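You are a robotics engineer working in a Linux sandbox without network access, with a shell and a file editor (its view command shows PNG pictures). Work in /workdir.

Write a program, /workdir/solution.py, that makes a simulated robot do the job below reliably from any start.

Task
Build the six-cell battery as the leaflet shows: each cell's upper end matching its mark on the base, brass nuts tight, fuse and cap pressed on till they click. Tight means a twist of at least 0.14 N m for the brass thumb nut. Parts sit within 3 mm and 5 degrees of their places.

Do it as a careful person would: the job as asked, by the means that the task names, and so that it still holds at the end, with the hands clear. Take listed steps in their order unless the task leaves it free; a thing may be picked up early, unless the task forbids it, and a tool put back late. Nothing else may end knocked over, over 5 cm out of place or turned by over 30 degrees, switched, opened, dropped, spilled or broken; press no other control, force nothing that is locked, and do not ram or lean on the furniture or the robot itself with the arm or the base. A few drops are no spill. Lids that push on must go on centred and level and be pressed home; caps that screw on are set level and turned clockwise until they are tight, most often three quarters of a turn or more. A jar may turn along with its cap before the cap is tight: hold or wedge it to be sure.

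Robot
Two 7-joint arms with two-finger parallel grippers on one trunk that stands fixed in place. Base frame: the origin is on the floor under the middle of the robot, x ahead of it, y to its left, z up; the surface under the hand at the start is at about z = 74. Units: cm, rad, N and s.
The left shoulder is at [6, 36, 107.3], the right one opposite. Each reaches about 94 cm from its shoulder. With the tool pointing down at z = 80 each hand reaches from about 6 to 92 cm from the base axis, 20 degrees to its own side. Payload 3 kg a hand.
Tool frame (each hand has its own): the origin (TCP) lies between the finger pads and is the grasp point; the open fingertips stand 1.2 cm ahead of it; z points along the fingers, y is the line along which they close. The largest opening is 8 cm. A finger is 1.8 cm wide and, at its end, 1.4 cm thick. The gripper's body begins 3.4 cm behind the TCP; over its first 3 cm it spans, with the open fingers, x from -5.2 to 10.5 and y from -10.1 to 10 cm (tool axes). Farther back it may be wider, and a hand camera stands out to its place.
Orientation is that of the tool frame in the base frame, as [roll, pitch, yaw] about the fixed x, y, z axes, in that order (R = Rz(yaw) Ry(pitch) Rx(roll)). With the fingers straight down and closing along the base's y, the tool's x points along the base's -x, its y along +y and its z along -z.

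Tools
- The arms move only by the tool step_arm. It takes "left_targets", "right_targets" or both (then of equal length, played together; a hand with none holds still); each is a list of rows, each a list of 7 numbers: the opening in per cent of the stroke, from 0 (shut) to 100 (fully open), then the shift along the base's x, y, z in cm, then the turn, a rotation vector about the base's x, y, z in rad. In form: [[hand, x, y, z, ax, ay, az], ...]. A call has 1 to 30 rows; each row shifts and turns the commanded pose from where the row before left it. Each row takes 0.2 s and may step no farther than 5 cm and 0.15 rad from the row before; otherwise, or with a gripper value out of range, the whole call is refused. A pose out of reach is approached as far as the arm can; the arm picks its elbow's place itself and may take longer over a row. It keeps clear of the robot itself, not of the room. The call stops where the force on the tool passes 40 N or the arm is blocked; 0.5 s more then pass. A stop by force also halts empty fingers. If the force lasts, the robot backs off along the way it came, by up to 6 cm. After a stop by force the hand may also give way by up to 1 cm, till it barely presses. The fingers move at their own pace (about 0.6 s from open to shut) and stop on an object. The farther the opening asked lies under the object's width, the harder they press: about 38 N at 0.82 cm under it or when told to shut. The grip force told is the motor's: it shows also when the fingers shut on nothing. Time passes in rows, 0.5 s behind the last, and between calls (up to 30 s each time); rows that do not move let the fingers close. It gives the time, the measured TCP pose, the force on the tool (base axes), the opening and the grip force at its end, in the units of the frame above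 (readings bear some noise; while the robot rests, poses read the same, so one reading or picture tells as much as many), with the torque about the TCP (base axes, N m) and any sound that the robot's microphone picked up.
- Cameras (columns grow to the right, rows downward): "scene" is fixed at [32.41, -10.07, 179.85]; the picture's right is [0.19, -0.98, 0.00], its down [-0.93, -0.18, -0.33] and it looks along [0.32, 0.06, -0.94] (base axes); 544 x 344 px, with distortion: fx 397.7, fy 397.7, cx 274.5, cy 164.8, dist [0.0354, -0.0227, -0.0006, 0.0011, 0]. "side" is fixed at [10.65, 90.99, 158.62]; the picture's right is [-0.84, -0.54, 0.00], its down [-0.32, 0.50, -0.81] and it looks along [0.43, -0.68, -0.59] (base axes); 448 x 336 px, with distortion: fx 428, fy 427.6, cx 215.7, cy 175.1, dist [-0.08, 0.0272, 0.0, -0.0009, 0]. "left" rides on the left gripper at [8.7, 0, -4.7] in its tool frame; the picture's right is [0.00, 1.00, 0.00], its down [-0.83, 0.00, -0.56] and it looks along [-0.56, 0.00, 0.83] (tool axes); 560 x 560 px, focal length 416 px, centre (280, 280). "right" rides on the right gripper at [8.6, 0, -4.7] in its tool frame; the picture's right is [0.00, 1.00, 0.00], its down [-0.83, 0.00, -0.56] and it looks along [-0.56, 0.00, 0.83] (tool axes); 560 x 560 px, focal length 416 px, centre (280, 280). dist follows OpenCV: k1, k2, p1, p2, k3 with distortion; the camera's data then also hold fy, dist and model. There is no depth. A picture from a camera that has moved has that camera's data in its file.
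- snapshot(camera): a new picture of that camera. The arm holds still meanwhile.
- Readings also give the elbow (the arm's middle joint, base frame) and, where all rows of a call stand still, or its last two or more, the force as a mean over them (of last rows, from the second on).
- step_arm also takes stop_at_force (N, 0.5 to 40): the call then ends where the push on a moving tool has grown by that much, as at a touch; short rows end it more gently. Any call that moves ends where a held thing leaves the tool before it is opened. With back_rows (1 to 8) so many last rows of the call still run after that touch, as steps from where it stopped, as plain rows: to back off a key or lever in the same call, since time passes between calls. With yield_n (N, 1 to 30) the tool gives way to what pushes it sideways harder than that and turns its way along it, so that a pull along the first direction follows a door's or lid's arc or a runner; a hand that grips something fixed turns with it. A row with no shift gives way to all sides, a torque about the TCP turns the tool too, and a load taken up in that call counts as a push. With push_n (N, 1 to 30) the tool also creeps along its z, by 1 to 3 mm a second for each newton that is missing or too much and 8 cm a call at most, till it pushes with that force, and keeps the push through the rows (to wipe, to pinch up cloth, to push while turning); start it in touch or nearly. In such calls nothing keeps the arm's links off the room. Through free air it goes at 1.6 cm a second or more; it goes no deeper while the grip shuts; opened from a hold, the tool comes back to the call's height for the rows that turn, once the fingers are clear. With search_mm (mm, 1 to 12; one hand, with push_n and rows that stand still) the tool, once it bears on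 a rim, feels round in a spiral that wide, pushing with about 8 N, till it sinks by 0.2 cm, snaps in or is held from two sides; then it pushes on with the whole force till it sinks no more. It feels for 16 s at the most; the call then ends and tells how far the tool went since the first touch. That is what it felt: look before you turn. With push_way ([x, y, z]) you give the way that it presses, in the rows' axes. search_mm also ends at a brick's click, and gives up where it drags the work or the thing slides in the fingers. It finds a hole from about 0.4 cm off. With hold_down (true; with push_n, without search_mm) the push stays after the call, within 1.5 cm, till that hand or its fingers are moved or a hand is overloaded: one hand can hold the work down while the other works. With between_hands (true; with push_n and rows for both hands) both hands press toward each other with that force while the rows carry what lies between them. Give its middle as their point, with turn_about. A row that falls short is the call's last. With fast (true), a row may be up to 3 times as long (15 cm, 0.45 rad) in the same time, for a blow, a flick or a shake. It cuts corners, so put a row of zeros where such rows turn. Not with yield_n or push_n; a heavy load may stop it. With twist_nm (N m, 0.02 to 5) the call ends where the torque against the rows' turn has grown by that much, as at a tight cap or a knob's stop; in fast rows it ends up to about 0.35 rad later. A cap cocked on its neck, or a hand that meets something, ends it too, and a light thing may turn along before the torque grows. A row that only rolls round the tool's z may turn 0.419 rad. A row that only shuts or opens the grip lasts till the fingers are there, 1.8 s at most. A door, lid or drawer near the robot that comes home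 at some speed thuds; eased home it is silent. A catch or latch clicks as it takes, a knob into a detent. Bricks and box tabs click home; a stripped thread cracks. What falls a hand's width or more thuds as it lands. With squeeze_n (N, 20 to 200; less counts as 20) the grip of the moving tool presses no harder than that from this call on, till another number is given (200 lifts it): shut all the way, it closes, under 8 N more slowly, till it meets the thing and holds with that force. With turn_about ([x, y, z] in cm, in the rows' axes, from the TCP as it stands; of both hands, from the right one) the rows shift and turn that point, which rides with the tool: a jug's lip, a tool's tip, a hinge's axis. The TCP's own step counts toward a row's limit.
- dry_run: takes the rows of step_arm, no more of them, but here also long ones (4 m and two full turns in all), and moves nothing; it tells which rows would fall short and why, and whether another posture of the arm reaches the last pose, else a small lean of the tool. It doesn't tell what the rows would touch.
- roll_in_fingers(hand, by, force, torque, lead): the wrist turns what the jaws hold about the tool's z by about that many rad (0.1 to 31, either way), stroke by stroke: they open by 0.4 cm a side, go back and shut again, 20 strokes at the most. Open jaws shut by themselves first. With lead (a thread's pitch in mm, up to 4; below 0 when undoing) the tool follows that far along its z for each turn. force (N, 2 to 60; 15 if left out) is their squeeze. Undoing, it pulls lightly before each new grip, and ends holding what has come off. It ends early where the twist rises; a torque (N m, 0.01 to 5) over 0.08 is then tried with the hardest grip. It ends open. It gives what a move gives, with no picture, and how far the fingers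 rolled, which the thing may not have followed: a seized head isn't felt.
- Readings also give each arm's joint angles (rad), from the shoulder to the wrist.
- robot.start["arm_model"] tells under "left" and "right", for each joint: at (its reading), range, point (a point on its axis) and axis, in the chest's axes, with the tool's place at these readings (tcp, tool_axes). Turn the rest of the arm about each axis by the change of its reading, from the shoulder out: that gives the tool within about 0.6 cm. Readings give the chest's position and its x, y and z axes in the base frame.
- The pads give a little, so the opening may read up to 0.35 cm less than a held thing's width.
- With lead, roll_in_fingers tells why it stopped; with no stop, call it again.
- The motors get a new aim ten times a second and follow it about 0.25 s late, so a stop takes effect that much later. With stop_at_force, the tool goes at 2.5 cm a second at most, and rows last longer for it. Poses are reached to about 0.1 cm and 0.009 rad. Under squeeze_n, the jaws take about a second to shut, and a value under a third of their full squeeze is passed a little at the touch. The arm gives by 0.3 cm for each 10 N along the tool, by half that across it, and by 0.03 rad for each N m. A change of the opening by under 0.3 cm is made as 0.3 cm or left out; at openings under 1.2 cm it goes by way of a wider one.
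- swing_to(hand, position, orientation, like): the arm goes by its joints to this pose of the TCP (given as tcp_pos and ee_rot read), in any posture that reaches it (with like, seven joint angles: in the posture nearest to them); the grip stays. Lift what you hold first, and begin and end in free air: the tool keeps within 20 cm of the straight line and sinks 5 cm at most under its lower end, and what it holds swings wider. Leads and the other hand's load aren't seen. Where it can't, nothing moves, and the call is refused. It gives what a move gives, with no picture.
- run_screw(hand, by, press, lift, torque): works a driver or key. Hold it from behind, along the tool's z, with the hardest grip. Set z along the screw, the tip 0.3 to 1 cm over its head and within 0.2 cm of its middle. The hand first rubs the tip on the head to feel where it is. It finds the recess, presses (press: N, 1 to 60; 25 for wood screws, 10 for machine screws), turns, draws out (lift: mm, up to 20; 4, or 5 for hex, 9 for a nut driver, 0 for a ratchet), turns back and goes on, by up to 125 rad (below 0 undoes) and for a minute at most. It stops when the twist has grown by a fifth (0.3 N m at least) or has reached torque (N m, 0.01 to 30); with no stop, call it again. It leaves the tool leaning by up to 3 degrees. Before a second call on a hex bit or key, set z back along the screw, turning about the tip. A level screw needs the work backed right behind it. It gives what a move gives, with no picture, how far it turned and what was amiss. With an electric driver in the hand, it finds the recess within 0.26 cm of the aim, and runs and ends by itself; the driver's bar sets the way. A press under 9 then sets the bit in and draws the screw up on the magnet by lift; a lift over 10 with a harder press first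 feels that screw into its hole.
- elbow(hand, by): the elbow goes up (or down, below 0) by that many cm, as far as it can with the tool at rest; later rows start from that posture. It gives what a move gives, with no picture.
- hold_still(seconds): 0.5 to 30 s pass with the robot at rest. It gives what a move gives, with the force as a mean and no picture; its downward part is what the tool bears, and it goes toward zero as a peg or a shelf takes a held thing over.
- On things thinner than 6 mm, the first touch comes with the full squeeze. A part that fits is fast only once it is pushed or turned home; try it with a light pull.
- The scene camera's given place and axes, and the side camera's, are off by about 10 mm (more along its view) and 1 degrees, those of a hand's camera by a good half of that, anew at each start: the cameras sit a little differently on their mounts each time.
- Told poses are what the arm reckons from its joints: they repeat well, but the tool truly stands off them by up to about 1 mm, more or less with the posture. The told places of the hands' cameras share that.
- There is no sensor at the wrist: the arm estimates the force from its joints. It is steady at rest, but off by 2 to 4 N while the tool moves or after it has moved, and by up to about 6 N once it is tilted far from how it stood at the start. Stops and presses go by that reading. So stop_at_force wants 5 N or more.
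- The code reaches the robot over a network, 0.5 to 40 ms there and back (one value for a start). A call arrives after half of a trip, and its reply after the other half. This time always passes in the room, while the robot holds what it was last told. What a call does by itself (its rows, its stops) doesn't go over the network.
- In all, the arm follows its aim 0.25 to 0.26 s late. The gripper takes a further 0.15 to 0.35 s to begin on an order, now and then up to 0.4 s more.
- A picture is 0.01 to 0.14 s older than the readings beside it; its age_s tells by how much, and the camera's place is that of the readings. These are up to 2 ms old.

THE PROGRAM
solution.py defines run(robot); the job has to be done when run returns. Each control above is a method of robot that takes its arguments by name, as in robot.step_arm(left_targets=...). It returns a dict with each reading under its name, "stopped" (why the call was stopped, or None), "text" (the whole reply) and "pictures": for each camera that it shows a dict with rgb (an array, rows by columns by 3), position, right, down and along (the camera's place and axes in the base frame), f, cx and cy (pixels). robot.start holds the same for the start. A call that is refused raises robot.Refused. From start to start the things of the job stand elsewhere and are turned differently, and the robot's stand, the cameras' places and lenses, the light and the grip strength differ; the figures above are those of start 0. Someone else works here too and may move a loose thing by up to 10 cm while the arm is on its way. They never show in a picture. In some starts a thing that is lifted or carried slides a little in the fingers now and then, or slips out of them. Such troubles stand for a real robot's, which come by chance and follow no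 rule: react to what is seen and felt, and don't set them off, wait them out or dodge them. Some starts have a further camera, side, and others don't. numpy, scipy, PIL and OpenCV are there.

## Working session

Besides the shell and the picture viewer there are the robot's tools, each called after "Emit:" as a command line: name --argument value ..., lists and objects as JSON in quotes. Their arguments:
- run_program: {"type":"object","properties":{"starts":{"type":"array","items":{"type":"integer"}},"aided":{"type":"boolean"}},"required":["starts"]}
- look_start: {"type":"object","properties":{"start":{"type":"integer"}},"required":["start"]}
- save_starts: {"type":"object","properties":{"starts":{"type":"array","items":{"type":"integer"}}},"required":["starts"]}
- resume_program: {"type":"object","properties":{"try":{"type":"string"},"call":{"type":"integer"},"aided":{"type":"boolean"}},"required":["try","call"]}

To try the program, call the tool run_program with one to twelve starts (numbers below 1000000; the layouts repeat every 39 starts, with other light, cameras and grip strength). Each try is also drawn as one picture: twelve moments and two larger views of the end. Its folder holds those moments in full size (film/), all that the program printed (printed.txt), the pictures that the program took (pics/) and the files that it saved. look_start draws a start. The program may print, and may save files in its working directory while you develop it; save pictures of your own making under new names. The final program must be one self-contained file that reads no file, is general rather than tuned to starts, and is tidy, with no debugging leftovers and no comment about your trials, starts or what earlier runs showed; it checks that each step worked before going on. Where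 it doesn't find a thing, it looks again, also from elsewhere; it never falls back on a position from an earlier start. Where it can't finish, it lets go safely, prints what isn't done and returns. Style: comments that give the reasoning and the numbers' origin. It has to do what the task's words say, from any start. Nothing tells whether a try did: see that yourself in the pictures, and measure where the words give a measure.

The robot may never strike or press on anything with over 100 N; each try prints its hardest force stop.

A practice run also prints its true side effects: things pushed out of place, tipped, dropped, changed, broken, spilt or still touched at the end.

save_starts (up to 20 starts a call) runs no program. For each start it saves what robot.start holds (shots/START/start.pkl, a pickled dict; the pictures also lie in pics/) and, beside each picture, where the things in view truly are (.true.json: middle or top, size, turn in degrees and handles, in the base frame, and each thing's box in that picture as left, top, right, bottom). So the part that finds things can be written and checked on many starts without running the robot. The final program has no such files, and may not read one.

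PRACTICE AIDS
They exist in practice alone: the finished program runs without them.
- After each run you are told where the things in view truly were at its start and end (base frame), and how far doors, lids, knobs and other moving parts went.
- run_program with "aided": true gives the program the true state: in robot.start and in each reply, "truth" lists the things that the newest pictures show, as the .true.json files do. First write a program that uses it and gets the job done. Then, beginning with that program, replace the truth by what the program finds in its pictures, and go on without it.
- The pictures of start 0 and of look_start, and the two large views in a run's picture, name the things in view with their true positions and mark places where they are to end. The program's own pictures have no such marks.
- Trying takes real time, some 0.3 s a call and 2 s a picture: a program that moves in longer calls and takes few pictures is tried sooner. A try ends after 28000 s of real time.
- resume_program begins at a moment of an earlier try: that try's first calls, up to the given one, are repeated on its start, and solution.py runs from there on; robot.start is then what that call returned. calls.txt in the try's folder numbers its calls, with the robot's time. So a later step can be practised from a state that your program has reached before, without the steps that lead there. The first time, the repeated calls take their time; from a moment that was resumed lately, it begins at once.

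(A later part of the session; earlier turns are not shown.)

```bash
cd /workdir && cat src/i_build.py
```

```text
# ---------------------------------------------------------------------------
# Building the battery
# ---------------------------------------------------------------------------

# The posts' thread moves a nut by this much for each turn; a stroke uses most of the wrist's range.
PITCH, NUT_STROKE = 0.08, 300 * DEG
# The TCP over a nut's underside, so that the fingertips keep 2 mm off the cover, and the opening round it.
NUT_GRIP, NUT_OPENING = 1.4 * EZ, 3.0
# The twist that the task asks for. The wrist's estimate of it wanders by 0.1 N m, so it can only
# tell a seated nut from a free one.
TIGHT = 0.14
# Where a part is aimed when it didn't go in: off by most of the 1 mm that the chamfers catch, and
# first across the line of closing, which is the way that the camera looks and measures worst.
# Each row is for one hold: a part that is set down and taken afresh is known best.
AIMS = [[(0, 0), (0.09, 0), (-0.09, 0)], [(0, 0), (0, 0.09), (0, -0.09)], [(0, 0), (0.18, 0), (-0.18, 0)]]


class Job(Handling):
    def __init__(self, robot):
        super().__init__(robot)
        # Whether the bench has to be looked over, and whether this step's part has been let go in its place.
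        self.stale, self.released = True, False
        self.tight, self.misses = False, 0

    def locate(self, views, hidden_by=(), firm=False):
        """Measure the battery. Once the cover is on, it is the top that matters, not the base.

        firm takes its height and level as known, which leaves less doubt about its place."""
        battery = self.bench.battery
        covered = any(step.kind is COVER for step in STEPS[:self.done])
        shape = [prism for prism in battery.kind.shape if prism.high > 8.9 or not covered]
        hidden_by = [*hidden_by, *self.bench.hiding(battery)]
        guess = level((*battery.pose[:2, 3], TABLE), yaw_of(battery.pose))
        spread = np.array([1, 1, 0.002, 1e-4, 1e-4, 0.1] if firm else [1, 1, 0.5, 0.015, 0.015, 0.1])
        where, score = guess, 0.0
        for reaches in ((0.6, 0.3, 0.15, 0.07, 0.05), (1.8, 1.2, 0.6, 0.3, 0.15, 0.07, 0.05)):
            found = confirm(battery.kind, views, guess, spread * reaches[0], reaches, hidden_by,
                            guess @ pose((0, 0, 9 * covered)), shape)
            where, score = max((where, score), found, key=lambda fit: fit[1])
            if score > 2 * PRESENT:
                break
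        log('LOCATE', len(views), round(score, 2), round(score, 2), where[:3, 3], difference(battery.pose, where))  #DBG
        if score < PRESENT:
            raise Trouble('the battery is no longer where it was')
        battery.pose = where

    def height_of(self, step, where):
        """How high the higher foot of a part stands over the base's underside."""
        return apply(inverse(self.bench.battery.pose), step.feet(where))[:, 2].max()

    def put_on(self, arm, step):
        """Put the part in the hand in its place. False if that can't be done as it is held."""
        battery = self.bench.battery
        for aim in AIMS[self.misses % len(AIMS)]:
            # A small part that was not taken squarely from a flat top is measured poorly,
            # so it is only tried like that when taking it afresh has not helped.
            if step.kind in SMALL and not arm.load.square and self.misses < 3:
                break
            put = self.bench.best_put(arm, step)
            log('PUT', arm.side, step.kind.name, aim, put)  #DBG
            if not put:
                return False
            spin, release = put

            def tool_at(z):
                tool = step.place(battery.pose, z, spin) @ inverse(arm.held)
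                return shifted(tool, aim[0] * np.cross(tool[:3, 1], EZ) + aim[1] * tool[:3, 1])

            over = max(step.mouth, POST_TOP) + 1.0
            views = self.views_from(arm, tool_at(over) @ pose((0, 0, -2.5)), 6)
            self.locate(views, firm=step.kind in SMALL)
            self.go(arm, tool_at(over))
            self.measure_load(arm)
            arm.move(tool_at(over))
            if not arm.move(tool_at(step.mouth + 0.45), pace=1, stop_at_force=8):
                continue
            # Part and battery are now in one picture, so the camera's errors are the same for both.
            self.locate([*views, self.measure_load(arm)], firm=step.kind in SMALL)
            arm.settle(tool_at(step.mouth + 0.45), step.feet(arm.held))
            log('AT', apply(inverse(battery.pose), step.feet(arm.pose @ arm.held)).ravel())  #DBG
            # The arm gives by 0.03 cm for each newton, so it is aimed that much past the seat.
            last = release if release > step.seat else step.seat - 0.03 * step.force - 0.1
            first = step.mouth - 2 * step.bite if step.kind.long else last
            self.rig.heard = ''
            arm.move(shifted(arm.aim, (first - step.mouth - 0.45) * EZ), pace=0.2, stop_at_force=step.force)
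            # A strip that has missed a post swings in the fingers with hardly any force, so look.
            self.measure_load(arm)
            height = self.height_of(step, arm.pose @ arm.held)
            log('IN', round(height, 2), self.rig.clicked)  #DBG
            if height < step.mouth - step.bite or self.rig.clicked:
                if step.kind.long:
                    now = self.height_of(step, arm.aim @ arm.held)
                    arm.move(shifted(arm.aim, (last - now) * EZ), pace=0.5, stop_at_force=step.force)
                    log('DOWN TO', round(self.height_of(step, arm.pose @ arm.held), 2))  #DBG
                self.released = True
                if step.kind is NUT:
                    # Of the 0.5 cm down to the cover, half is enough to have it safely on the thread.
                    arm.load = None
                    self.run_down(arm, self.stroke(arm, (arm.pose @ arm.held)[:3, 3], NUT_STROKE)[0], 0.2)
                self.let_go(arm)
                return True
            arm.move(shifted(arm.aim, 1.5 * EZ), pace=0.5)
        self.misses += 1
        return False

    def over_battery(self, step, z, yaws=(0, 1, 2, 3), x=None):
        """The handiest arm and upright tool pose at a height over a step's place, clear of the posts.

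        yaws are the quarter turns against the battery that the tool may stand at."""
        battery, relief = self.bench.battery.pose, self.bench.relief()
        options = []
        for arm, k in itertools.product(self.arms, yaws):
            place = apply(battery, (step.x if x is None else x, 0, z))
            tool = pose(place, tool_axes(yaw_of(battery) + k * np.pi / 2))
            if arm.might_reach(tool) and headroom(relief.wide, apply(tool, HAND)) > 0.1:
                turn_to = abs(arm.wrist_turn(tool) - arm.wrist_turn(arm.aim))
                options.append((strain(arm, tool) + 0.1 * turn_to + arm.parked, arm, tool))
        if not options:
            raise Trouble(f'no hand can get over the {step.kind.name}')
        return min(options, key=lambda option: option[0])[1:]

    def seen_on(self, step, proof=0.6):
        """The pose in which this step's part is seen on the battery, or None. proof scales the score asked for."""
        battery, kind = self.bench.battery, step.kind
        arm, tool = self.over_battery(step, max(step.seat, 5) + 9.5, yaws=(1, 3) if kind in (FUSE, CAP) else (0, 2))
        arm.opening = STROKE
        views = self.views_from(arm, tool, 6)
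        self.locate(views, Part(kind, step.place(battery.pose, step.seat)).solids(), kind in (FUSE, CAP))
        hidden_by = [prism.solid(battery.pose, -0.06) for prism in battery.kind.shape]
        best = None, 0.0
        for z in np.arange(step.seat, step.mouth + 0.1, 0.4):
            guess = step.place(battery.pose, z)
            where, share = fit(kind.shape, views, guess, [0.1, 0.1, 0.3, 0.02, 0.05, 0.02 if kind.alike else 0.001],
                               (0.25, 0.12, 0.06), hidden_by, guess @ inverse(step.upright))
            # The battery is full of edges, so here the paint counts in full.
            best = max(best, (where, share * painted_share(kind, views, where, hidden_by)), key=lambda fit: fit[1])
            if best[1] > 1.9 * kind.floor:
                break
        log('SEEN', kind.name, round(best[1], 2), best[0] is not None and apply(inverse(battery.pose), step.feet(best[0])).ravel())  #DBG
        return best[0] if best[1] > proof * kind.floor else None

    def press(self, step, where, force):
        """Push a part home with the shut fingertips, a strip at its higher end."""
        feet = apply(inverse(self.bench.battery.pose), step.feet(where))
        x = 4 * np.sign(feet[feet[:, 2].argmax(), 0]) if step.kind.long else step.x
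        x = FUSE_X if step.kind is BOARD and x > 0 else x
        top = max(prism.high for prism in step.shape if np.abs(prism.points[:, 0] - x).min() < 1.1)
        arm, tool = self.over_battery(step, top + TIP, yaws=(1, 3) if step.kind in (FUSE, CAP) else (0, 2), x=x)
        above = shifted(tool, (feet[:, 2].max() - step.seat + 0.8) * EZ)
        arm.opening = 0
        self.go(arm, above)
        arm.move(above, stop_at_force=8)
        arm.move(shifted(tool, -(0.03 * force + 0.1) * EZ), pace=0.2, stop_at_force=force)
        log('PRESSED', force, round(arm.pose[2, 3] - tool[2, 3], 2), self.rig.clicked)  #DBG
        arm.move(above)

    def check(self, step):
        """Whether this step's part is in its place, after pressing it home if need be."""
        for force in (20, 28, 34, None):
            where = self.seen_on(step)
            if where is None:
                return False
            over = self.height_of(step, where) - step.seat
            over -= QUICK * (step.kind is NUT)  #DBG
            # A nut is tightened later, and the next strip pushes the link strip down. A catch takes
            # hold up to 2.5 mm over its seat, and the height is measured to a millimetre or so.
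            caught = step.kind in (FUSE, CAP) and self.rig.clicked
            seated = over < {NUT: 0.42, LINK: 2.0}.get(step.kind, 0.36 if caught else 0.22)
            if seated and (caught or step.kind not in (FUSE, CAP) or force is None):
                return True
            if force and step.kind is NUT:
                self.screw_down(step, 0.25)
            elif force:
                self.press(step, where, force)
        raise Failure(f'the {step.kind.name} stays {over:.1f} cm over its seat')

    def see_nut(self, arm, guess):
        """The nut between the open fingers: the middle of its underside."""
        view = arm.look()
        where, score = confirm(NUT, [view], pose(guess), [0.2, 0.2, 0.1, 0.003, 0.003, 0.001], (0.25, 0.12, 0.05, 0.03))
        log('NUT', round(score, 2), apply(inverse(self.bench.battery.pose), where[:3, 3]))  #DBG
        if score < 0.7 * PRESENT:
            raise Trouble('the nut is not where it was')
        # One view tells the height poorly, but the nut can't be under its seat.
        return np.maximum(where[:3, 3], (-np.inf, -np.inf, self.bench.battery.pose[2, 3] + NUT_SEAT))

    def grip_nut(self, arm, nut, angle, squeeze):
        """Shut the fingers on the nut, with the wrist turned back for a stroke of that angle."""
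        arm.move(pose(nut + NUT_GRIP, arm.aim[:3, :3]))
        arm.move(pose(nut + NUT_GRIP, arm.upright(nut, angle / 2)))
        arm.grip(0, squeeze_n=squeeze)

    def stroke(self, arm, nut, angle, pace=0.41, twist=0.3):
        """Turn the nut in the fingers clockwise and open them.

        Gives where the nut is then, and whether the twist stopped the stroke."""
        # 4 N from above make the thread catch. A row that only rolls the tool may turn 0.419 rad.
        arm.move(shifted(arm.aim, -0.12 * EZ))
        count = int(angle / pace) + 1
        before = arm.pose  #DBG
        free = arm.follow([arm.aim @ level((0, 0, 0), angle * (k + 1) / count) for k in range(count)], twist_nm=twist)
        log('STROKE', round(angle, 2), free, round(wrap(yaw_of(before) - yaw_of(arm.pose)), 2), arm.reading('gripper_force'))  #DBG
        arm.grip(NUT_OPENING)
        return self.see_nut(arm, nut - PITCH * angle / (2 * np.pi) * EZ), not free

    def run_down(self, arm, nut, depth):
        """Screw the nut between the open fingers so much further down its post.

        The lightest grip slips on a seated nut before the battery turns along."""
        count = int(depth / PITCH * 2 * np.pi / NUT_STROKE + 0.9)
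        for _ in range(count):
            if QUICK: break  #DBG
            angle = min(depth / PITCH * 2 * np.pi / count, NUT_STROKE)
            self.grip_nut(arm, nut, angle, 20)
            nut, _ = self.stroke(arm, nut, angle)
        return nut

    def reach_for_nut(self, step):
        """Bring open fingers round a nut on its post, to close across the battery.

        Gives the arm, the nut's place and its gap over the cover."""
        where = self.seen_on(step)
        if where is None:
            raise Trouble('a nut was not seen on its post')
        arm, across = self.over_battery(step, step.seat + 1.4, yaws=(0, 2))
        tool = pose(where[:3, 3] + NUT_GRIP, across[:3, :3])
        arm.opening = NUT_OPENING
        self.go(arm, tool)
        arm.move(tool, pace=1, stop_at_force=8)
        return arm, self.see_nut(arm, where[:3, 3]), self.height_of(step, where) - step.seat

    def screw_down(self, step, gap):
        """Screw a nut down till about that gap is left under it."""
        arm, nut, now = self.reach_for_nut(step)
        self.run_down(arm, nut, now - gap)
        self.let_go(arm)
        return True

    def try_twist(self, arm, nut, twist):
        """A stroke with the hardest grip; a short one, as the battery may turn along from 0.25 N m on."""
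        self.grip_nut(arm, nut, 0, 200)
        return self.stroke(arm, nut, 0.7, 0.14, twist)

    def seat(self, step):
        """Run a nut down till a clear twist has stopped the wrist twice.

        A weak grip may slip first, but six rounds are 4 mm, which is more than the gap can be."""
        arm, nut, gap = self.reach_for_nut(step)
        nut, stops = self.run_down(arm, nut, gap + PITCH / 4), 0
        for _ in range(6):
            nut, stopped = self.try_twist(arm, nut, TIGHT + 0.08)
            truth(self, 'nut')  #DBG
            stops += stopped
            if stops == 2:
                break
            if not stopped:
                nut = self.run_down(arm, nut, 0.8 * PITCH)
        self.let_go(arm)
        return True

    def pressed_stroke(self, arm, nut, across):
        """Turn a seated nut by 0.4 rad while the fingertips press the cover down on both sides of it."""
        # 2 mm round the nut leave 4 mm of each fingertip on the cover.
        arm.opening = opening = 2.4
        arm.move(pose(nut + NUT_GRIP, arm.aim[:3, :3]))
        arm.move(pose(nut + NUT_GRIP, turn(0.2 * EZ) @ across))
        # Aimed 3 mm past the touch, the arm presses with 6 to 10 N. With much more,
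        # or with a grip of over 36 N, the fingers drag the battery round.
        arm.move(at_height(arm.aim, TABLE + NUT_SEAT + TIP - 0.3))
        arm.move(at_height(arm.aim, arm.pose[2, 3] - 0.3))
        log('PRESS', arm.reading('ft_force'), arm.pose[2, 3])  #DBG
        arm.grip(0, squeeze_n=36)
        arm.follow([arm.aim @ level((0, 0, 0), 0.1 * k) for k in range(1, 5)])
        log('PRESS', arm.reading('ft_force'), arm.pose[2, 3], arm.width, arm.reading('gripper_force'))  #DBG
        arm.grip(opening)
        arm.move(at_height(arm.aim, nut[2] + NUT_GRIP[2]))
        truth(self, 'nut')  #DBG
        return self.see_nut(arm, nut)

    def tighten(self, step):
        """Turn a seated nut on, well past the twist asked for, and feel that it holds.

        The pads slip at about 0.0065 N m for each newton of grip, which leaves a weak hand no margin.
        Pressing the cover takes load off the nut, so that it turns further, and the cover springs
        back against it. The light grip leaves 0.12 N m, and every 20 degrees add some 0.05."""
        arm, nut, gap = self.reach_for_nut(step)
        across = arm.aim[:3, :3]
        nut = self.run_down(arm, nut, max(gap, 0.8 * PITCH))
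        truth(self, 'nut')  #DBG
        for _ in range(3):
            nut = self.pressed_stroke(arm, nut, across)
        felt = any(self.try_twist(arm, nut, TIGHT)[1] for _ in range(3))
        truth(self, 'nut')  #DBG
        self.let_go(arm)
        if not felt:
            raise Trouble('a nut still turns freely')
        return True

    def see_seated(self, step):
        """See that a nut is down on the cover, as a jammed one resists too; the height is good to a millimetre."""
        where = self.seen_on(step)
        if where is None or self.height_of(step, where) > step.seat + 0.15:
            self.screw_down(step, 0)
            raise Trouble('a nut did not come down on the cover')
        return True

    def tighten_nuts(self):
        """The stack rests on the cells, 2 cm inside the posts, so one nut alone would lever its far
        end up. Hence the two nuts take turns, and neither is tightened before both are seated."""
        first, second = [step for step in STEPS if step.kind is NUT]
        if QUICK: self.tight = True; return  #DBG
        self.persist(lambda: self.screw_down(second, PITCH / 2))
        for work, step in itertools.product((self.seat, self.see_seated, self.tighten), (first, second)):
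            self.persist(lambda: work(step))
        self.tight = True

    def fetch(self, step, parts):
        """One move toward having one of the parts in a hand."""
        pick = self.bench.next_pick(step, parts)
        # After three grasps in a row have failed, the part must lie against something that the maps don't show.
        cost = pick[0] if pick and self.bench.setbacks < 3 else np.inf
        if cost > 4 * self.bench.DETOUR:
            drag = next(filter(None, map(self.bench.best_drag, parts)), None)
            log('DRAG', pick and pick[0], drag and (drag[0], drag[1].side, drag[2][:3, 3], drag[2][:3, 2], drag[3]))  #DBG
            if drag and drag[0] + 3 * self.bench.DETOUR < cost:
                self.stale, self.bench.setbacks = True, 0
                return self.drag(*drag[1:])
        if not pick:
            raise Trouble(f'there is no way to take the {parts[0].kind.name}')
        _, arm, grasp = pick
        log('PICK', round(pick[0], 2), arm.side, grasp.part.kind.name)  #DBG
        if grasp.part.inspected:
            self.take(arm, grasp)
        else:
            self.inspect(arm, grasp)

    def set_aside(self, arm, step):
        """Set the part in the hand down. A strip that was not taken from its top changes hands first."""
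        way = arm.load.kind.long and arm.held[2, 2] > -0.3 and meeting(arm)
        if way:
            self.hand_over(arm, *way)
            arm = self.holder()
        spot = self.bench.staging_spot(arm, step)
        if not spot:
            raise Trouble(f'there is no room to set the {arm.load.kind.name} down')
        log('STAGE', round(spot[0], 2))  #DBG
        self.set_down(arm, spot[1])

    def holder(self):
        return next((arm for arm in self.arms if arm.load), None)

    def place_base(self):
        """One move toward having the base where both hands can work on it. True when it is."""
        if RESUME: return True  #DBG
        site = self.bench.better_site()
        if site and not site[1].part.inspected:
            self.inspect(*site[:2])
            return False
        if site:
            arm, grasp, tool = site
            self.take(arm, grasp)
            try:
                self.set_down(arm, tool)
            finally:
                self.stale = True
        return True

    def clear_site(self):
        """One move toward having no part so near the base that the battery would hem it in."""
        if RESUME: return True  #DBG
        if self.holder():
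            self.set_aside(self.holder(), None)
            return False
        parts = [part for part in self.bench.hemmed_in() if self.bench.any_pick(part, self.bench.relief(part))]
        if parts:
            self.fetch(None, parts)
        return not parts

    def advance(self):
        """One move toward the next step's part being in its place. True when it is."""
        step, arm = STEPS[self.done], self.holder()
        if self.released:
            if not self.check(step):
                self.released = False
                raise Trouble(f'the {step.kind.name} did not stay in its place')
            self.done, self.released, self.misses, self.rig.heard = self.done + 1, False, 0, ''
            self.bench.battery.kind = BUILT[self.done]
            truth(self, step.kind.name)  #DBG
            return True
        if not arm:
            parts = [part for part in self.bench.loose if part.kind is step.kind]
            if not parts:
                raise Trouble(f'the {step.kind.name} was not found')
            # A toppled one comes first, before the battery grows and hems it in.
            self.fetch(step, [part for part in parts if toppled(part.pose)] or parts)
        elif arm.load.kind is not step.kind or not self.put_on(arm, step):
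            self.set_aside(arm, step)
        return False

    def look_over(self):
        """Survey the bench. The next part may have slipped out of the fingers right into its place."""
        step, bench = STEPS[self.done], self.bench
        self.survey([step] * self.released)
        place = apply(step.place(bench.battery.pose, step.seat), step.kind.middle)
        there = [part for part in bench.loose if part.kind is step.kind and distance(part.middle, place) < 1]
        if (there or self.missing(step.kind)) and not (self.released or self.holder()):
            self.released = self.seen_on(step, 1.5) is not None
            bench.loose = [part for part in bench.loose if not (self.released and part in there)]
        self.stale = False

    def persist(self, move):
        """Repeat a move until it says that it is done, looking the bench over after any trouble.

        Twenty troubles are five surveys from each of the places; more would show nothing new."""
        troubles = []
        for _ in range(100):
            checkpoint(self)  #DBG
            try:
                if self.stale:
                    self.look_over()
                for arm in self.arms:
                    arm.straighten()
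                if move():
                    return
            # A ValueError is a measurement that had nothing to go on, such as a fit with no view of its part.
            except (Trouble, ValueError, self.rig.robot.Refused) as trouble:
                log('TROUBLE', trouble, __import__('traceback').format_exc() * isinstance(trouble, ValueError))  #DBG
                truth(self, 'all')  #DBG
                self.stale = True
                troubles.append(str(trouble))
                if len(troubles) == 20:
                    break
                print(f'Looking again, as {trouble}.')
        raise Failure(troubles[-1] if troubles else 'the moves led nowhere')

    def build(self):
        self.persist(self.place_base)
        self.persist(self.clear_site)
        for step in STEPS[self.done:]:
            if step.kind is FUSE and not self.tight:
                self.tighten_nuts()
            self.persist(self.advance)

    def withdraw(self):
        """Set down whatever a hand still holds, and take both hands well clear."""
        for attempt in range(6):
            arm = self.holder()
            try:
                if arm and attempt < 3:
                    self.set_aside(arm, None)
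                elif arm:
                    # With no better spot, the part goes back to where it was taken from.
                    self.set_down(arm, arm.load.pose @ inverse(arm.held))
                else:
                    for arm in sorted(self.arms, key=lambda arm: arm.parked):
                        arm.park()
                    return
            except (Trouble, ValueError, self.rig.robot.Refused) as trouble:
                print(f'While withdrawing: {trouble}.')
```

```bash
cd /workdir && ls runs/056_start151 && cat lg && grep -n -i "stop" runs/056_start151/calls.txt | head -20; grep -c "" runs/056_start151/calls.txt
```

```text
bench1.pkl
bench2.pkl
bench3.pkl
calls.txt
film
film.png
kept.pkl
log.txt
pics
printed.txt
solution.py
state103.pkl
state1045.pkl
state1050.pkl
state1158.pkl
state1198.pkl
state122.pkl
state179.pkl
state184.pkl
state192.pkl
state210.pkl
state215.pkl
state220.pkl
state228.pkl
state249.pkl
state254.pkl
state261.pkl
state268.pkl
state278.pkl
state294.pkl
state299.pkl
state306.pkl
state316.pkl
state332.pkl
state337.pkl
state345.pkl
state354.pkl
state372.pkl
state377.pkl
state383.pkl
state392.pkl
state407.pkl
state412.pkl
state422.pkl
state438.pkl
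state443.pkl
state448.pkl
state456.pkl
state475.pkl
state480.pkl
state485.pkl
state493.pkl
state514.pkl
state519.pkl
state525.pkl
state534.pkl
state591.pkl
state596.pkl
state604.pkl
state625.pkl
state630.pkl
state635.pkl
state643.pkl
state664.pkl
state678.pkl
state685.pkl
state694.pkl
state740.pkl
state746.pkl
state753.pkl
state761.pkl
state804.pkl
state809.pkl
state845.pkl
state922.pkl
state983.pkl
state987.pkl
state991.pkl
#!/bin/bash
d=$(ls -d /workdir/runs/${1:-*}* | sort | tail -1)
sed -E "s/ \| stops so far: [0-9]+, the hardest at [0-9]+ N//; s/step_arm \{//; s/_targets//; s/np.float64//g" $d/log.txt
1239
```

```bash
cd /workdir && cat src/f_arm.py
```

```text
# ---------------------------------------------------------------------------
# The arms
# ---------------------------------------------------------------------------

# The tool's axes with the fingers straight down, and the jaws' largest opening, as the task tells them.
DOWN = np.diag([-1.0, 1.0, -1.0])
STROKE = 8.0


def tool_axes(yaw, lean=(0, 0, 0)):
    """Fingers down and turned by yaw, then leant by a level rotation vector."""
    return turn(lean) @ turn(EZ * yaw) @ DOWN


def lean_toward(bearing, angle):
    """The lean that points the fingers by an angle toward a bearing."""
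    return angle * np.array([np.sin(bearing), -np.cos(bearing), 0])


def lean_of(tool):
    return np.pi - tilt_of(tool)


def yaw_and_lean(axes):
    lean = unit(np.array([axes[1, 2], -axes[0, 2], 0])) * lean_of(axes)
    return yaw_of(turn(-lean) @ axes @ DOWN), lean


def block_points(xs, ys, zs, spacing=1.0):
    """Points all over a box, given its limits along each axis."""
    grid = np.stack(np.meshgrid(*[np.linspace(*span, int(np.ptp(span) / spacing) + 2) for span in (xs, ys, zs)]), -1)
    inner = np.zeros(grid.shape[:3], bool)
    inner[1:-1, 1:-1, 1:-1] = True
    return grid[~inner]


# The hand in its tool frame, measured in pictures: body, the box on its back, camera, strut, wrist.
HAND = np.vstack([
    block_points((-2.2, 2.2), (-10, 10), (-9.5, -3.4), 1.3),
    block_points((-5.2, -2.2), (-1.6, 1.6), (-7.4, -3.7)),
    block_points((7.5, 9.6), (-1.2, 1.2), (-5.9, -4.1)),
    block_points((8.6, 10.6), (-1.2, 1.2), (-7.4, -5.9)),
    np.linspace((2.2, 0, -8.6), (8.1, 0, -6.2), 8),
    [(4.4 * np.cos(a), 4.4 * np.sin(a), z) for a in np.arange(16) * np.pi / 8 for z in (-10.3, -13, -16, -20)]])
BOWL = unit(block_points((-1, 1), (-1, 1), (-1, 0), 0.3))
# One finger, from its pad outward: 1.8 wide, and 1.4 thick at its tip, 2.6 at its root.
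TIP = 1.2
FINGER = np.vstack([block_points((-0.9, 0.9), (0, thick), (z, z), 0.35)
                    for z, thick in ((TIP, 1.4), (0, 1.7), (-1.7, 2.2), (-3.4, 2.6))])
FINGER = np.unique(FINGER, axis=0)


def finger_points(opening):
    points = FINGER + (0, opening / 2, 0)
    return np.vstack([points, points * (1, -1, 1)])


def finger_solids(tool, width):
    """A box round each finger, a little generous, for what the fingers hide."""
    return [Prism(None, 2.3, 3.0, -3.5, 1.25, 0, (0, side * (width / 2 + 1.45))).solid(tool) for side in (1, -1)]


class Trouble(Exception):
    """Something is not as expected; the bench has to be looked over again."""


class Failure(Exception):
    """The job can't be finished."""


class Rig:
    """The robot and its newest readings."""

    def __init__(self, robot):
        self.robot, self.readings, self.heard = robot, dict(robot.start), ''

    @property
    def clicked(self):
        """Whether a catch has been heard to snap shut, and not to pop open since."""
        return self.heard.rfind('snap') > self.heard.rfind('pop')

    def call(self, tool, **arguments):
        reply = getattr(self.robot, tool)(**arguments)
        self.readings.update(reply)
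        self.heard += reply['text']
        log('   ', '+' + tool, {k: (len(v) if 'targets' in k else v) for k, v in arguments.items() if k not in ('position', 'like', 'orientation')}, brief(reply, arguments))  #DBG
        return reply


class Arm:
    def __init__(self, rig, side):
        self.rig, self.side = rig, side
        self.sign = 1 if side == 'left' else -1
        self.shoulder = np.array([6, 36 * self.sign, 107.3])
        self.opening = STROKE
        self.camera = Camera()
        # The part in the hand, and its pose in the tool's frame.
        self.load, self.held = None, None
        self.home, self.other = pose((40, 50 * self.sign, 110), DOWN), None
        # Normal equations for compare; the small term settles what the poses so far leave open.
        self.bias, self.equations = np.zeros(3), 0.05 * np.eye(6, 7)
        self.compare(View(rig.readings['pictures'][side], self.camera))
        self.aim = self.pose

    def compare(self, view):
        """Learn from a picture how the camera's told place stands to the tool's reading.

        The reading has a steady bias of 0.5 mm or so, and the camera may be told a few mm off its
        usual seat. Only the latter turns with the tool, so least squares tell them apart."""
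        tool = shifted(self.pose, -self.bias)
        slopes = np.c_[np.eye(3), tool[:3, :3]]
        self.equations += slopes.T @ np.c_[slopes, view.told[:3, 3] - apply(tool, CAMERA[:3, 3])]
        self.bias, off = np.linalg.solve(self.equations[:, :6], self.equations[:, 6]).reshape(2, 3)
        self.camera.seat = shifted(CAMERA, off)

    def reading(self, name):
        return np.array(self.rig.readings[f'{self.side}_{name}'])

    @property
    def pose(self):
        return pose(self.reading('tcp_pos') + self.bias,
                    Rotation.from_euler('xyz', self.reading('ee_rot')).as_matrix())

    @property
    def width(self):
        return float(self.reading('width'))

    def bearing(self, place):
        return np.arctan2(*(place - self.shoulder)[1::-1])

    def wrist_turn(self, target):
        """How far the last joint stands from the middle of its range, near enough.

        That middle is 45 degrees inward of the line from the shoulder."""
        return wrap(yaw_and_lean(target[:3, :3])[0] - self.bearing(target[:3, 3]) + self.sign * 45 * DEG)

    def upright(self, place, wrist_turn):
        """The axes of fingers that point down at a place, with the last joint turned by so much."""
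        return tool_axes(self.bearing(place) - self.sign * 45 * DEG + wrist_turn)

    def wrist(self, tool):
        """The wrist's centre: 20.7 behind the TCP and 8.8 off the tool's axis, toward the shoulder."""
        along, outward = tool[:3, 2], unit((tool[:3, 3] - self.shoulder) * (1, 1, 0))
        return tool[:3, 3] - 20.7 * along - 8.8 * unit(outward - along * (outward @ along))

    def wrist_clear(self, relief, tool):
        """Whether the wrist, a ball of 8 cm radius, stays over things; it comes low when the tool leans far."""
        return headroom(np.maximum(relief.wide, relief.clutter), self.wrist(tool) + 8 * BOWL) > 0.5

    def reach_left(self, target):
        """By how much the wrist's centre stays within the arm's stretch, which is 71.9 by its model."""
        return 71.9 - distance(self.wrist(target), self.shoulder)

    def might_reach(self, target):
        # The last joint turns 164 degrees each way; 10 are kept for the rough reckoning.
        return self.reach_left(target) > 0.8 and abs(self.wrist_turn(target)) < 154 * DEG

    @property
    def parked(self):
        return distance(self.aim[:3, 3], self.home[:3, 3]) < 1

    def way_home(self):
        # 100 is over everything, even with a cell in the hand.
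        return [] if self.parked else [at_height(self.aim, max(self.aim[2, 3], 100)), self.home]

    def reaches(self, *targets):
        """Whether the robot's own dry run gets through these poses, once the other arm is parked."""
        def long_rows(arm, ends):
            return [tool for leg in zip([arm.aim, *ends], ends) for tool in arm.path(*leg)[::-6][::-1]]

        first, then = long_rows(self.other, self.other.way_home()), long_rows(self, targets)
        rows = {self.side + '_targets': self.rows([self.aim] * len(first) + then)}
        if first:
            rows[self.other.side + '_targets'] = self.other.rows(first + first[-1:] * len(then))
        try:
            return 'every row is in reach' in self.rig.robot.dry_run(**rows)['text']
        except self.rig.robot.Refused:
            return False

    def path(self, start, end, pace=4.5):
        """Poses from start to end, a row apart; the wrist turns through its range's middle.

        A row may step 5 cm and 0.15 rad; pace and the 0.14 stay a little under that."""
        (yaw, lean), (_, last_lean) = yaw_and_lean(start[:3, :3]), yaw_and_lean(end[:3, :3])
        swing = (self.wrist_turn(end) - self.wrist_turn(start)
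                 + self.bearing(end[:3, 3]) - self.bearing(start[:3, 3]))
        shift = end[:3, 3] - start[:3, 3]
        count = int(max(np.linalg.norm(shift) / pace, (abs(swing) + distance(lean, last_lean)) / 0.14)) + 1
        return [pose(start[:3, 3] + s * shift, tool_axes(yaw + s * swing, lean + s * (last_lean - lean)))
                for s in np.arange(1, count + 1) / count]

    def rows(self, poses):
        return [[100 * self.opening / STROKE, *map(float, b[:3, 3] - a[:3, 3]),
                 *map(float, rotvec_of(b[:3, :3] @ a[:3, :3].T))] for a, b in zip([self.aim, *poses], poses)]

    def follow(self, poses, **options):
        """Play poses row by row. True if the arm got to the last one."""
        for k in range(0, len(poses), 30):
            rows = self.rows(poses[k:k + 30])
            reply = self.rig.call('step_arm', **{self.side + '_targets': rows}, **options)
            self.aim = poses[k:k + 30][-1]
            # After a stop, or short of a far pose, the robot's own aim is where it stands.
            miss = difference(self.aim, self.pose)
            if reply['stopped'] or np.linalg.norm(miss[:3]) > 0.6 or np.linalg.norm(miss[3:]) > 0.06:
                self.aim = self.pose
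            if self.load and self.width < 0.2:
                lost, self.load = self.load, None
                raise Trouble(f'the {lost.kind.name} slipped out of the fingers')
            if reply['stopped']:
                return False
        return not poses or self.aim is poses[-1]

    def move(self, *targets, pace=4.5, **options):
        poses = [self.aim]
        for target in targets:
            poses += self.path(poses[-1], target, pace)
        return self.follow(poses[1:], **options)

    def swing(self, target):
        """Go to a pose high in the air, and arrive with the elbow on top.

        Row by row the elbow wanders, and near the shoulder that winds the first joints to their ends."""
        like = [-self.sign * self.bearing(target[:3, 3]), 0, 0, 2.2, 0, 1.1, self.sign * self.wrist_turn(target) - 0.79]
        try:
            self.rig.call('swing_to', hand=self.side, position=target[:3, 3].tolist(), like=list(map(float, like)),
                          orientation=Rotation.from_matrix(target[:3, :3]).as_euler('xyz').tolist())
            self.aim = self.pose
        except self.rig.robot.Refused:
            log('SWING REFUSED')  #DBG
            self.move(target)

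    def park(self):
        if not self.parked:
            self.move(self.way_home()[0])
            self.swing(self.home)

    def straighten(self):
        """Bring the elbow back on top; the third joint tells how far it has wandered."""
        if abs(self.reading('joint angles')[2]) > 0.8:
            self.rig.call('elbow', hand=self.side, by=30)
        if abs(self.reading('joint angles')[2]) > 1.2:
            self.move(at_height(self.aim, max(self.aim[2, 3], 100)))
            self.swing(self.home)

    def settle(self, target, points, within=0.035):
        """Go to the target so that points of the tool's frame are right from side to side.

        The arm ignores steps under 1 mm and lands with a scatter that its readings show,
        so it goes 4 mm up and back, aiming off by most of its last miss."""
        def miss():
            return np.linalg.norm((apply(self.pose, points) - apply(target, points))[:, :2], axis=1).max()

        if miss() > 0.3 or np.linalg.norm(difference(target, self.pose)[3:]) > 0.03:
            self.move(target, pace=2)
        for _ in range(6):
            if miss() < within:
                return
            aim = nudged(self.aim, -0.7 * difference(target, self.pose))
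            self.move(shifted(aim, 0.4 * EZ) @ level((0, 0, 0), 0.012), aim)

    def grip(self, opening, **options):
        self.opening = float(np.clip(opening, 0, STROKE))
        self.follow([self.aim], **options)
        return self.width

    def look(self, past_load=True):
        picture = self.rig.robot.snapshot(camera=self.side)['pictures'][self.side]
        view = View(picture, self.camera, finger_solids(self.pose, self.width))
        self.compare(view)
        if self.load and past_load:
            view.solids += Part(self.load.kind, view.tool @ self.held).solids()
        keep(self, picture)  #DBG
        return view
```

```bash
cd /workdir && tail -20 runs/056_start151/printed.txt; grep -n -o "stops so far: [0-9]*, the hardest at [0-9]* N" runs/056_start151/log.txt | awk -F'far: ' '{split($1,a,":"); if ($2!=p) print a[1], $2; p=$2}'
```

```text
Looking again, as a nut was not seen on its post.
1495 1, the hardest at 40 N
1511 2, the hardest at 40 N
1521 3, the hardest at 40 N
1524 4, the hardest at 40 N
```

```bash
cd /workdir && cat src/h_job.py
```

```text
# ---------------------------------------------------------------------------
# Handling: looking, taking, setting down
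# ---------------------------------------------------------------------------

# The left camera's places (x, y) and the tool's lean for looking the bench over; the right
# ones are mirrored. From 42 cm up, they show every place from several sides.
SURVEY = [(x, y, pitch) for k, (x, pitch) in enumerate([(36, 14), (38, -30), (46, -18), (62, -18)])
          for y in (32, 18, 4)[::(-1) ** k]]
# Each further survey looks from a little elsewhere: a shift, and a turn.
ELSEWHERE = [((0, 0, 0), 0), ((4, 6, -4), -20), ((-2, -5, -6), 15), ((6, 10, 2), 30)]


def camera_at(place, yaw, pitch):
    axes = tool_axes(yaw, lean_toward(yaw, pitch))
    return pose(place - axes @ CAMERA[:3, 3], axes)


def rough_base(views):
    """The base's pose, give or take a half turn, from views whose cameras are not yet calibrated.

    The cover and the leaflet's pictures are of its colour, so its shape is fitted, to one view at a time."""
    found = []
    for guess, _ in proposals(BASE, views, 3):
        fits = [confirm(BASE, [view], at_height(guess, TABLE), [1, 1, 1, 0.01, 0.01, 0.1], (1.5, 1, 0.5, 0.25, 0.1))
                for view in best_views(BASE, views, guess)]
        if fits:
            where = max(fits, key=lambda fit: fit[1])[0]
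            found.append((level((*where[:2, 3], TABLE), yaw_of(where)), np.mean([score for _, score in fits])))
    log('ROUGH', [(w[:2, 3], round(s, 2)) for w, s in found])  #DBG
    if not found:
        raise Trouble('the base was not found')
    return max(found, key=lambda fit: fit[1])[0]


def marks_agree(views, base):
    """Whether the marks on the base read as the leaflet has them: red for plus, black for minus."""
    area = block_points((-0.75, 0.75), (MARK_Y - 0.3, MARK_Y + 0.3), (1, 1), 0.15)
    for x, kind in zip(CELL_X, MARKS):
        points = apply(base, area + (x, 0, 0))
        colours = np.hstack([view.colours(view.project(points)[None])[:, view.sees(points)] for view in views])
        if not colours.size or (likeness(colours, 'red').sum() > likeness(colours, 'black').sum()) != (kind is PLUS):
            return False
    return True


class Handling:
    def __init__(self, robot):
        self.rig = Rig(robot)
        self.arms = [Arm(self.rig, side) for side in ('left', 'right')]
        self.arms[1].other, self.arms[0].other = self.arms
        self.bench = Bench(self.arms)
        self.surveys, self.done = 0, 0

    def go(self, arm, target):
        """Up, across and down to the target, or to the lowest place over it that is 1.5 cm clear."""
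        arm.other.park()
        relief = self.bench.relief(arm.load)
        heights = np.maximum(relief.wide, relief.clutter)
        points = np.vstack([HAND, finger_points(arm.opening)])
        if arm.load:
            points = np.vstack([points, apply(arm.held, arm.load.kind.surface[::10])])

        def lack(tool):
            return max(1.5 - headroom(heights, apply(tool, points)), 0)

        target = shifted(target, lack(target) * EZ)
        if distance(arm.aim[:2, 3], target[:2, 3]) > 15 and arm.load is not self.bench.battery:
            # On a long way, keep over a standing cell's height: one may have been moved.
            heights = np.maximum(heights, 7.6)
        for top in np.arange(min(arm.aim[2, 3], target[2, 3]), 112, 1.0):
            up, over = (at_height(end, max(end[2, 3], top)) for end in (arm.aim, target))
            if not any(lack(tool) > 0.05 for tool in [up, *arm.path(up, over, 1.5)]):
                break
        # A row's pause at each corner keeps the arm from cutting it.
        corners = [corner for corner, end in ((up, arm.aim), (over, target)) if corner[2, 3] > end[2, 3] + 0.01] * 2
        arm.move(*sorted(corners, key=lambda corner: corner is over), target)

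    def views_from(self, arm, tool, spread):
        """Two views, from spread cm to both sides of a tool pose, the nearer one first."""
        places = [tool @ pose((0, y, 0)) for y in (-spread, spread)]
        views = []
        for place in sorted(places, key=lambda place: distance(place[:3, 3], arm.aim[:3, 3])):
            # At the end of its reach the arm looks from a little nearer.
            inward = unit((arm.shoulder - place[:3, 3]) * (1, 1, 0))
            self.go(arm, shifted(place, inward * max(1.5 - arm.reach_left(place), 0)))
            views.append(arm.look())
        return views

    def calibrate(self, arm, views, base):
        """Learn the error of a camera's mount from views all round the base."""
        camera = arm.camera

        def fitted(guess, views):
            camera.mount = np.eye(4)
            # The mount's shift and its turn nearly make up for each other, so the fit settles slowly.
            where, share = fit(BASE.shape, views, guess, [1, 1, 0.002, 0.003, 0.003, 0.1],
                               (1.5, 1, *(0.5, 0.25, 0.1, 0.05) * 3), with_mount=True)
            return where, share * painted_share(BASE, views, where)

        middle = base[:3, 3] + 3 * EZ
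        # Turning the wrist shows the mount's error across the tool, leaning it the error along it.
        stands = [(0, 26), (-24, 30), (14, 34), (-12, 24), (-30, 26), (0, 36), (-34, 34)]
        close = []
        for k, wrist in enumerate((-145, -100, -50, 0, 50, 100, 145)[::arm.sign]):
            for pitch, span in stands[k % 3:] + stands[:k % 3]:
                tool = camera_at(middle, arm.bearing(middle) + (wrist - 45 * arm.sign) * DEG, pitch * DEG)
                tool = shifted(tool, -span * (tool @ CAMERA)[:3, 2])
                hand = apply(tool, np.vstack([HAND, TIP * EZ]))
                # The room isn't mapped yet, so the hand stays high and well short of the leaflets.
                if arm.might_reach(tool) and hand[:, 2].min() > 89 and np.all(hand[:, 0] < 58 + hand[:, 2] / 4):
                    arm.move(tool)
                    close.append(arm.look())
                    break
        arm.park()
        views = close + best_views(BASE, [view for view in views if view.camera is camera], base)
        guess = max((base, base @ level((0, 0, 0), np.pi)), key=lambda guess: fitted(guess, views)[1])
        where, score = fitted(guess, views)
        worst = min(painted_share(BASE, [view], where) for view in close)
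        log('CAL', arm.side, len(close), round(score, 2), round(worst, 2), difference(np.eye(4), camera.mount), difference(CAMERA, camera.seat)[:3], marks_agree(views, where))  #DBG
        if score < BASE.floor or worst < 0.4 or not marks_agree(views, where):
            raise Trouble('the base did not look the same from all sides')
        camera.calibrated = True

    def find_battery(self, views):
        """Find the base with all that is on it so far, and tell its ends apart."""
        before = self.bench.battery
        # The next part may be on already.
        for kind in BUILT[self.done:self.done + 2]:
            found = search(kind, views, 1, [], [before.pose] if before else [])
            if found:
                break
        else:
            raise Trouble('the base was not found')
        # Once parts hide its marks, it is taken to point the way it did.
        ends = [level((*found[0].middle[:2], TABLE), yaw_of(found[0].pose) + flip) for flip in (0, np.pi)]
        ends = [end for end in ends if (end[:3, 0] @ before.pose[:3, 0] > 0 if self.done else marks_agree(views, end))]
        if not ends:
            raise Trouble('the marks on the base could not be read')
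        self.bench.battery = Part(BUILT[self.done], ends[0])
        self.bench.battery.score = found[0].score  #DBG

    def missing(self, kind):
        """How many parts of a kind are neither on the battery, nor in a hand, nor seen on the bench."""
        parts = [*self.bench.loose, *[arm.load for arm in self.arms if arm.load]]
        return sum(step.kind is kind for step in STEPS[self.done:]) - sum(part.kind is kind for part in parts)

    def overview(self):
        """Views of the whole bench from both hands; they end parked."""
        shift, yaw = ELSEWHERE[self.surveys % len(ELSEWHERE)]
        self.surveys += 1
        views = []
        for arm in self.arms[::-1]:
            arm.park()
        for arm in self.arms:
            own = []
            if not arm.load and arm.opening < STROKE:
                arm.grip(STROKE)
            for x, y, pitch in SURVEY:
                arm.swing(camera_at(np.add((x, y, 116), shift) * (1, arm.sign, 1), arm.sign * yaw * DEG, pitch * DEG))
                own.append(arm.look())
            arm.park()
            if not arm.camera.calibrated:
                arm.camera.white = table_colour([view.rgb for view in own])
            views += own
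        log('SURVEYED')  #DBG
        return views

    def find_parts(self, views, known, last_seen):
        """Add the missing parts that these views show to the loose ones."""
        bench = self.bench

        def find(kind, **how):
            decoys = [part for part in bench.decoys if part.kind is kind]
            bench.loose += search(kind, views, self.missing(kind), known + bench.loose + decoys, **how)

        for kind in KIT:
            find(kind, last_seen=[part.pose for part in last_seen if part.kind is kind])
        # What is still missing may lie in warm light, have toppled, or been taken for a decoy by mistake.
        find(GREY, paint='neutral')
        for kind in KIT:
            for lie in kind.lies()[1:None if kind.long else 2]:
                find(kind, lie=lie)
        bench.decoys = [part for part in bench.decoys if not self.missing(part.kind)]

    def survey(self, placed=()):
        """Find the battery and all loose parts afresh. placed are parts that may be on the battery, as steps."""
        views, bench = self.overview(), self.bench
        for arm in self.arms:
            if not arm.camera.calibrated:
                self.calibrate(arm, views, rough_base(views))
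        self.find_battery(views)
        known = [bench.battery, *[Part(step.kind, step.place(bench.battery.pose, step.seat)) for step in placed]]
        last_seen, bench.loose = bench.loose, []
        self.find_parts(views, known, last_seen)
        # A hand might run into a part that isn't known, so any that is missing is worth a second look at once.
        if sum(map(self.missing, KIT)) > len(placed):
            self.find_parts(self.overview(), known, last_seen)
        bench.room = Room(views, known + bench.loose, bench.room)
        report(self)  #DBG

    def inspect(self, arm, grasp):
        """Measure a part from close by."""
        part, kind, hidden_by = grasp.part, grasp.part.kind, self.bench.hiding(grasp.part)
        arm.opening = max(grasp.opening, 6)
        views = self.views_from(arm, grasp.tool @ pose((0, 0, -9)), 4)
        where, score = match(kind, views, part.pose, 0.6, hidden_by)
        if kind in SMALL and score > PRESENT:
            where = likeliest_lie(kind, views, where, hidden_by)
        # Upside down, the grey holder differs only in its holes' size, and still scores fairly well.
        if kind is GREY or kind.long and kind in KIT and (score < 0.55 or toppled(where)):
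            where = likeliest_lie(kind, views, where, hidden_by, (where, score))
        if kind in TOP_MARKS and abs(where[2, 2]) > 0.7:
            where = right_way_up(kind, views, where, hidden_by)
        score = confirm(kind, views, where, [0.01] * 6, (0.07,), hidden_by)[1]
        log('INSPECT', kind.name, round(score, 2), where[:3, 3], round(tilt_of(where) / DEG), difference(part.pose, where))  #DBG
        if score < 1.25 * kind.floor:
            self.bench.loose.remove(part)
            self.bench.decoys.append(part)
            raise Trouble(f'the {kind.name} is not where it seemed to be')
        # The camera looks at a slant, so an error in height is one in place too; a shelf's height is exact.
        frame = kind.rest_frame(where)
        shelf = shelf_under(views, frame, [*hidden_by, *Part(kind, where).solids()])
        part.square = tilt_of(frame) < 7 * DEG and frame[2, 3] < shelf + 0.4
        if kind in SMALL and part.square:
            where = kind.flat(where, shelf)
            where = fit(kind.shape, views, where, [0.3, 0.3, 1e-3, 1e-4, 1e-4, 0.05 if kind.alike else 1e-3],
                        (0.3, 0.15, 0.07), hidden_by, kind.rest_frame(where))[0]
        part.pose, part.inspected = kind.over_table(where), True

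    def take(self, arm, grasp):
        part = grasp.part
        before = grasp.tool @ pose((0, 0, -3))
        arm.opening = grasp.opening
        self.go(arm, before)
        if not arm.move(before, stop_at_force=8):
            raise self.bench.setback(grasp, f'the hand did not get to the {part.kind.name}')
        # One more look, from so near that little can change before the fingers shut.
        view, hidden_by = arm.look(), self.bench.hiding(part)
        where, score = confirm(part.kind, [view], part.pose, [0.2, 0.2, 0.003, 0.001, 0.001, 0.01],
                               (0.2, 0.1, 0.05), hidden_by, level(part.middle, 0))
        if view.sees(part.points, hidden_by).mean() < 0.3:
            where, score = part.pose, 1.0
        log('TAKE', arm.side, part.kind.name, round(score, 2), 'cost', round(grasp.cost, 1), 'lean', round(lean_of(grasp.tool) / DEG), grasp.square, difference(part.pose, where))  #DBG
        if score < PRESENT:
            raise self.bench.setback(grasp, f'the {part.kind.name} is no longer where it was')
        tool = shifted(grasp.tool, apply(where, part.kind.middle) - part.middle)
        # If a finger lands on something, it may still fit in beside the part with 2 mm to spare.
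        for opening in (grasp.opening, grasp.opening - 0.8):
            if opening < arm.opening:
                arm.grip(opening)
            if arm.move(tool, pace=0.3, stop_at_force=7):
                break
            if distance(arm.pose[:3, 3], tool[:3, 3]) < min(0.35, grasp.bite / 2):
                arm.move(arm.aim @ pose((0, 0, -0.1)))
                break
            arm.move(tool @ pose((0, 0, -3)))
        else:
            raise self.bench.setback(grasp, f'the fingers met something beside the {part.kind.name}')
        as_it_lay = inverse(arm.pose) @ where
        width = arm.grip(0, squeeze_n=200)
        log('GRIP', width, grasp.width)  #DBG
        # Held by two edges, a part reads wider; the pads give by up to 0.35.
        if not max(grasp.width - 0.5, 0.25) < width < grasp.width + 0.8:
            arm.grip(grasp.opening)
            arm.move(before)
            raise self.bench.setback(grasp, f'the fingers did not get hold of the {part.kind.name}')
        # The jaws centre the part between them; along them it stays where it was.
        off = apply(as_it_lay, part.kind.middle) - apply(grasp.held, part.kind.middle)
        arm.load, arm.held = part, shifted(grasp.held, off * (1, 0, 1) * grasp.square)
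        part.square &= grasp.square
        self.bench.setbacks = 0
        if part is not self.bench.battery:
            self.bench.loose.remove(part)
            # Slowly, until a cell is out of its rack.
            arm.move(shifted(arm.aim, 3.5 * EZ), pace=1.2)
            self.measure_load(arm, as_it_lay)

    def measure_load(self, arm, *other_guesses):
        """See how the part sits in the fingers. Gives the view, with the part hiding what is behind it."""
        view, kind = arm.look(past_load=False), arm.load.kind
        pads = view.tool @ pose((0, 0, 0.6))
        # A cell or the fuse may be partly in its hole.
        hidden_by = self.bench.battery.solids(-0.06) if kind in (*CELLS, FUSE) else ()

        def fitted(held, spread, frame=pads, reaches=(0.3, 0.15, 0.07, 0.04)):
            where, merit = confirm(kind, [view], view.tool @ held, spread, reaches, hidden_by, frame)
            return inverse(view.tool) @ where, merit

        held, score = arm.held, 0.0
        if kind in SMALL and arm.load.square:
            # One view tells a small part's distance and lean poorly. They are known better from
            # how it was taken, so at first it is only thought to have slid down.
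            up = (view.tool @ arm.held)[:3, 2]
            across = unit(np.cross(pads[:3, 1], up))
            frame = pose(pads[:3, 3], np.column_stack([across, np.cross(up, across), up]))
            spread = [0.03 if kind is FUSE else 0.002, 0.05, 0.2, 0.001, 0.001, 0.02 if kind.alike else 0.001]
            # Narrow searches from several starts, as the battery behind it is full of edges.
            held, score = max((fitted(arm.held @ pose(-slide * EZ), spread, frame, (0.15, 0.07, 0.04))
                               for slide in (0, -0.15, 0.15, 0.3, 0.5)), key=lambda fit: fit[1])
            score *= 1.5
        # Between flat pads a part can slide along them and swing about the line of closing.
        slid = [pose((x, 0, 0.6 + z), turn(swing * EY)) @ pose((0, 0, -0.6)) @ arm.held
                for swing in (0, 0.12, -0.12, 0.3, -0.3, 0.6, -0.6) for x, z in ((0, 0), (0, 0.5), (0.5, 0), (-0.5, 0))]
        k = -1  #DBG
        for k, guess in enumerate([slid[0], *other_guesses, *slid[1:]]):
            if score > PLAIN:
                break
            askew = 0.1 if 0 < k <= len(other_guesses) else 0.01
            found, merit = fitted(guess, [0.3, 0.1, 0.3, askew, 0.1, askew])
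            # A small box looks much the same after a swing, so a swing has to earn its place.
            merit *= 1 - 0.6 * min(np.linalg.norm(difference(arm.held, found)[3:]), 0.6) * (k > len(other_guesses))
            if merit > score:
                held, score, arm.load.square = found, merit, False
        change = inverse(arm.held @ pose(kind.middle)) @ held @ pose(kind.middle)  #DBG
        log('HELD', kind.name, round(score, 2), k, difference(np.eye(4), change))  #DBG
        if score < PRESENT:
            raise Trouble(f'the {kind.name} could not be made out in the fingers')
        arm.held = held
        view.solids += Part(kind, view.tool @ held).solids()
        return view

    def hand_over(self, giver, giving, grasp):
        """Pass the part to the other hand, and bring that one upright."""
        taker, part = giver.other, giver.load
        giver.move(at_height(giver.aim, max(giver.aim[2, 3], 100)), giving)
        # The part may have slid on the way.
        self.measure_load(giver)
        tool = giver.pose @ giver.held @ inverse(grasp.held)
        before = tool @ pose((0, 0, -9))
        taker.opening = grasp.width + 2
        taker.move(before)
        if taker.move(tool, pace=0.6, stop_at_force=7) and abs(taker.grip(0, squeeze_n=200) - grasp.width) < 0.5:
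            taker.load, taker.held, giver.load = part, grasp.held, None
        # Whichever hand is empty now makes way.
        empty, full = (giver, taker) if taker.load else (taker, giver)
        empty.grip(min(empty.width + 1.3, STROKE))
        empty.move(empty.aim @ pose((0, 0, -9)), pace=1.5)
        empty.move(empty.home)
        empty.swing(empty.home)
        full.move(pose(full.aim[:3, 3], tool_axes(yaw_and_lean(full.aim[:3, :3])[0])))
        self.measure_load(full)
        log('HANDED', full.side, full is taker)  #DBG

    def drag(self, arm, tool, shift):
        """Bear on a part with the shut fingertips, and draw it over the table."""
        arm.opening = 0
        self.go(arm, shifted(tool, EZ))
        arm.move(shifted(tool, -0.3 * EZ), pace=0.3, stop_at_force=6)
        arm.move(shifted(arm.aim, shift), pace=0.5, push_n=7, push_way=[0, 0, -1])
        arm.move(shifted(arm.aim, 3 * EZ), pace=1.5)

    def let_go(self, arm):
        if arm.load:
            arm.load = None
            arm.grip(arm.width + 1.3)
        arm.move(shifted(arm.aim, 3 * EZ), pace=1.5)

    def set_down(self, arm, tool):
        part = arm.load
        self.go(arm, tool)
        if part is not self.bench.battery:
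            # It may have slid on the way. Then the tool stops that much higher; a swing needs a new plan.
            before = arm.held
            self.measure_load(arm)
            if part.kind in CELLS and np.linalg.norm(difference(before, arm.held)[3:]) > 5 * DEG:
                return
            low = [apply(tool @ held, part.kind.corners)[:, 2].min() for held in (before, arm.held)]
            tool = shifted(tool, max(low[0] - low[1], 0) * EZ)
        arm.move(shifted(tool, 0.05 * EZ), pace=0.5, stop_at_force=6)
        part.pose = part.kind.flat(arm.pose @ arm.held, TABLE)
        part.inspected = False
        log('DOWN', part.kind.name, part.pose[:3, 3], round(yaw_of(part.pose) / DEG))  #DBG
        if part is not self.bench.battery:
            self.bench.loose.append(part)
        self.let_go(arm)
```

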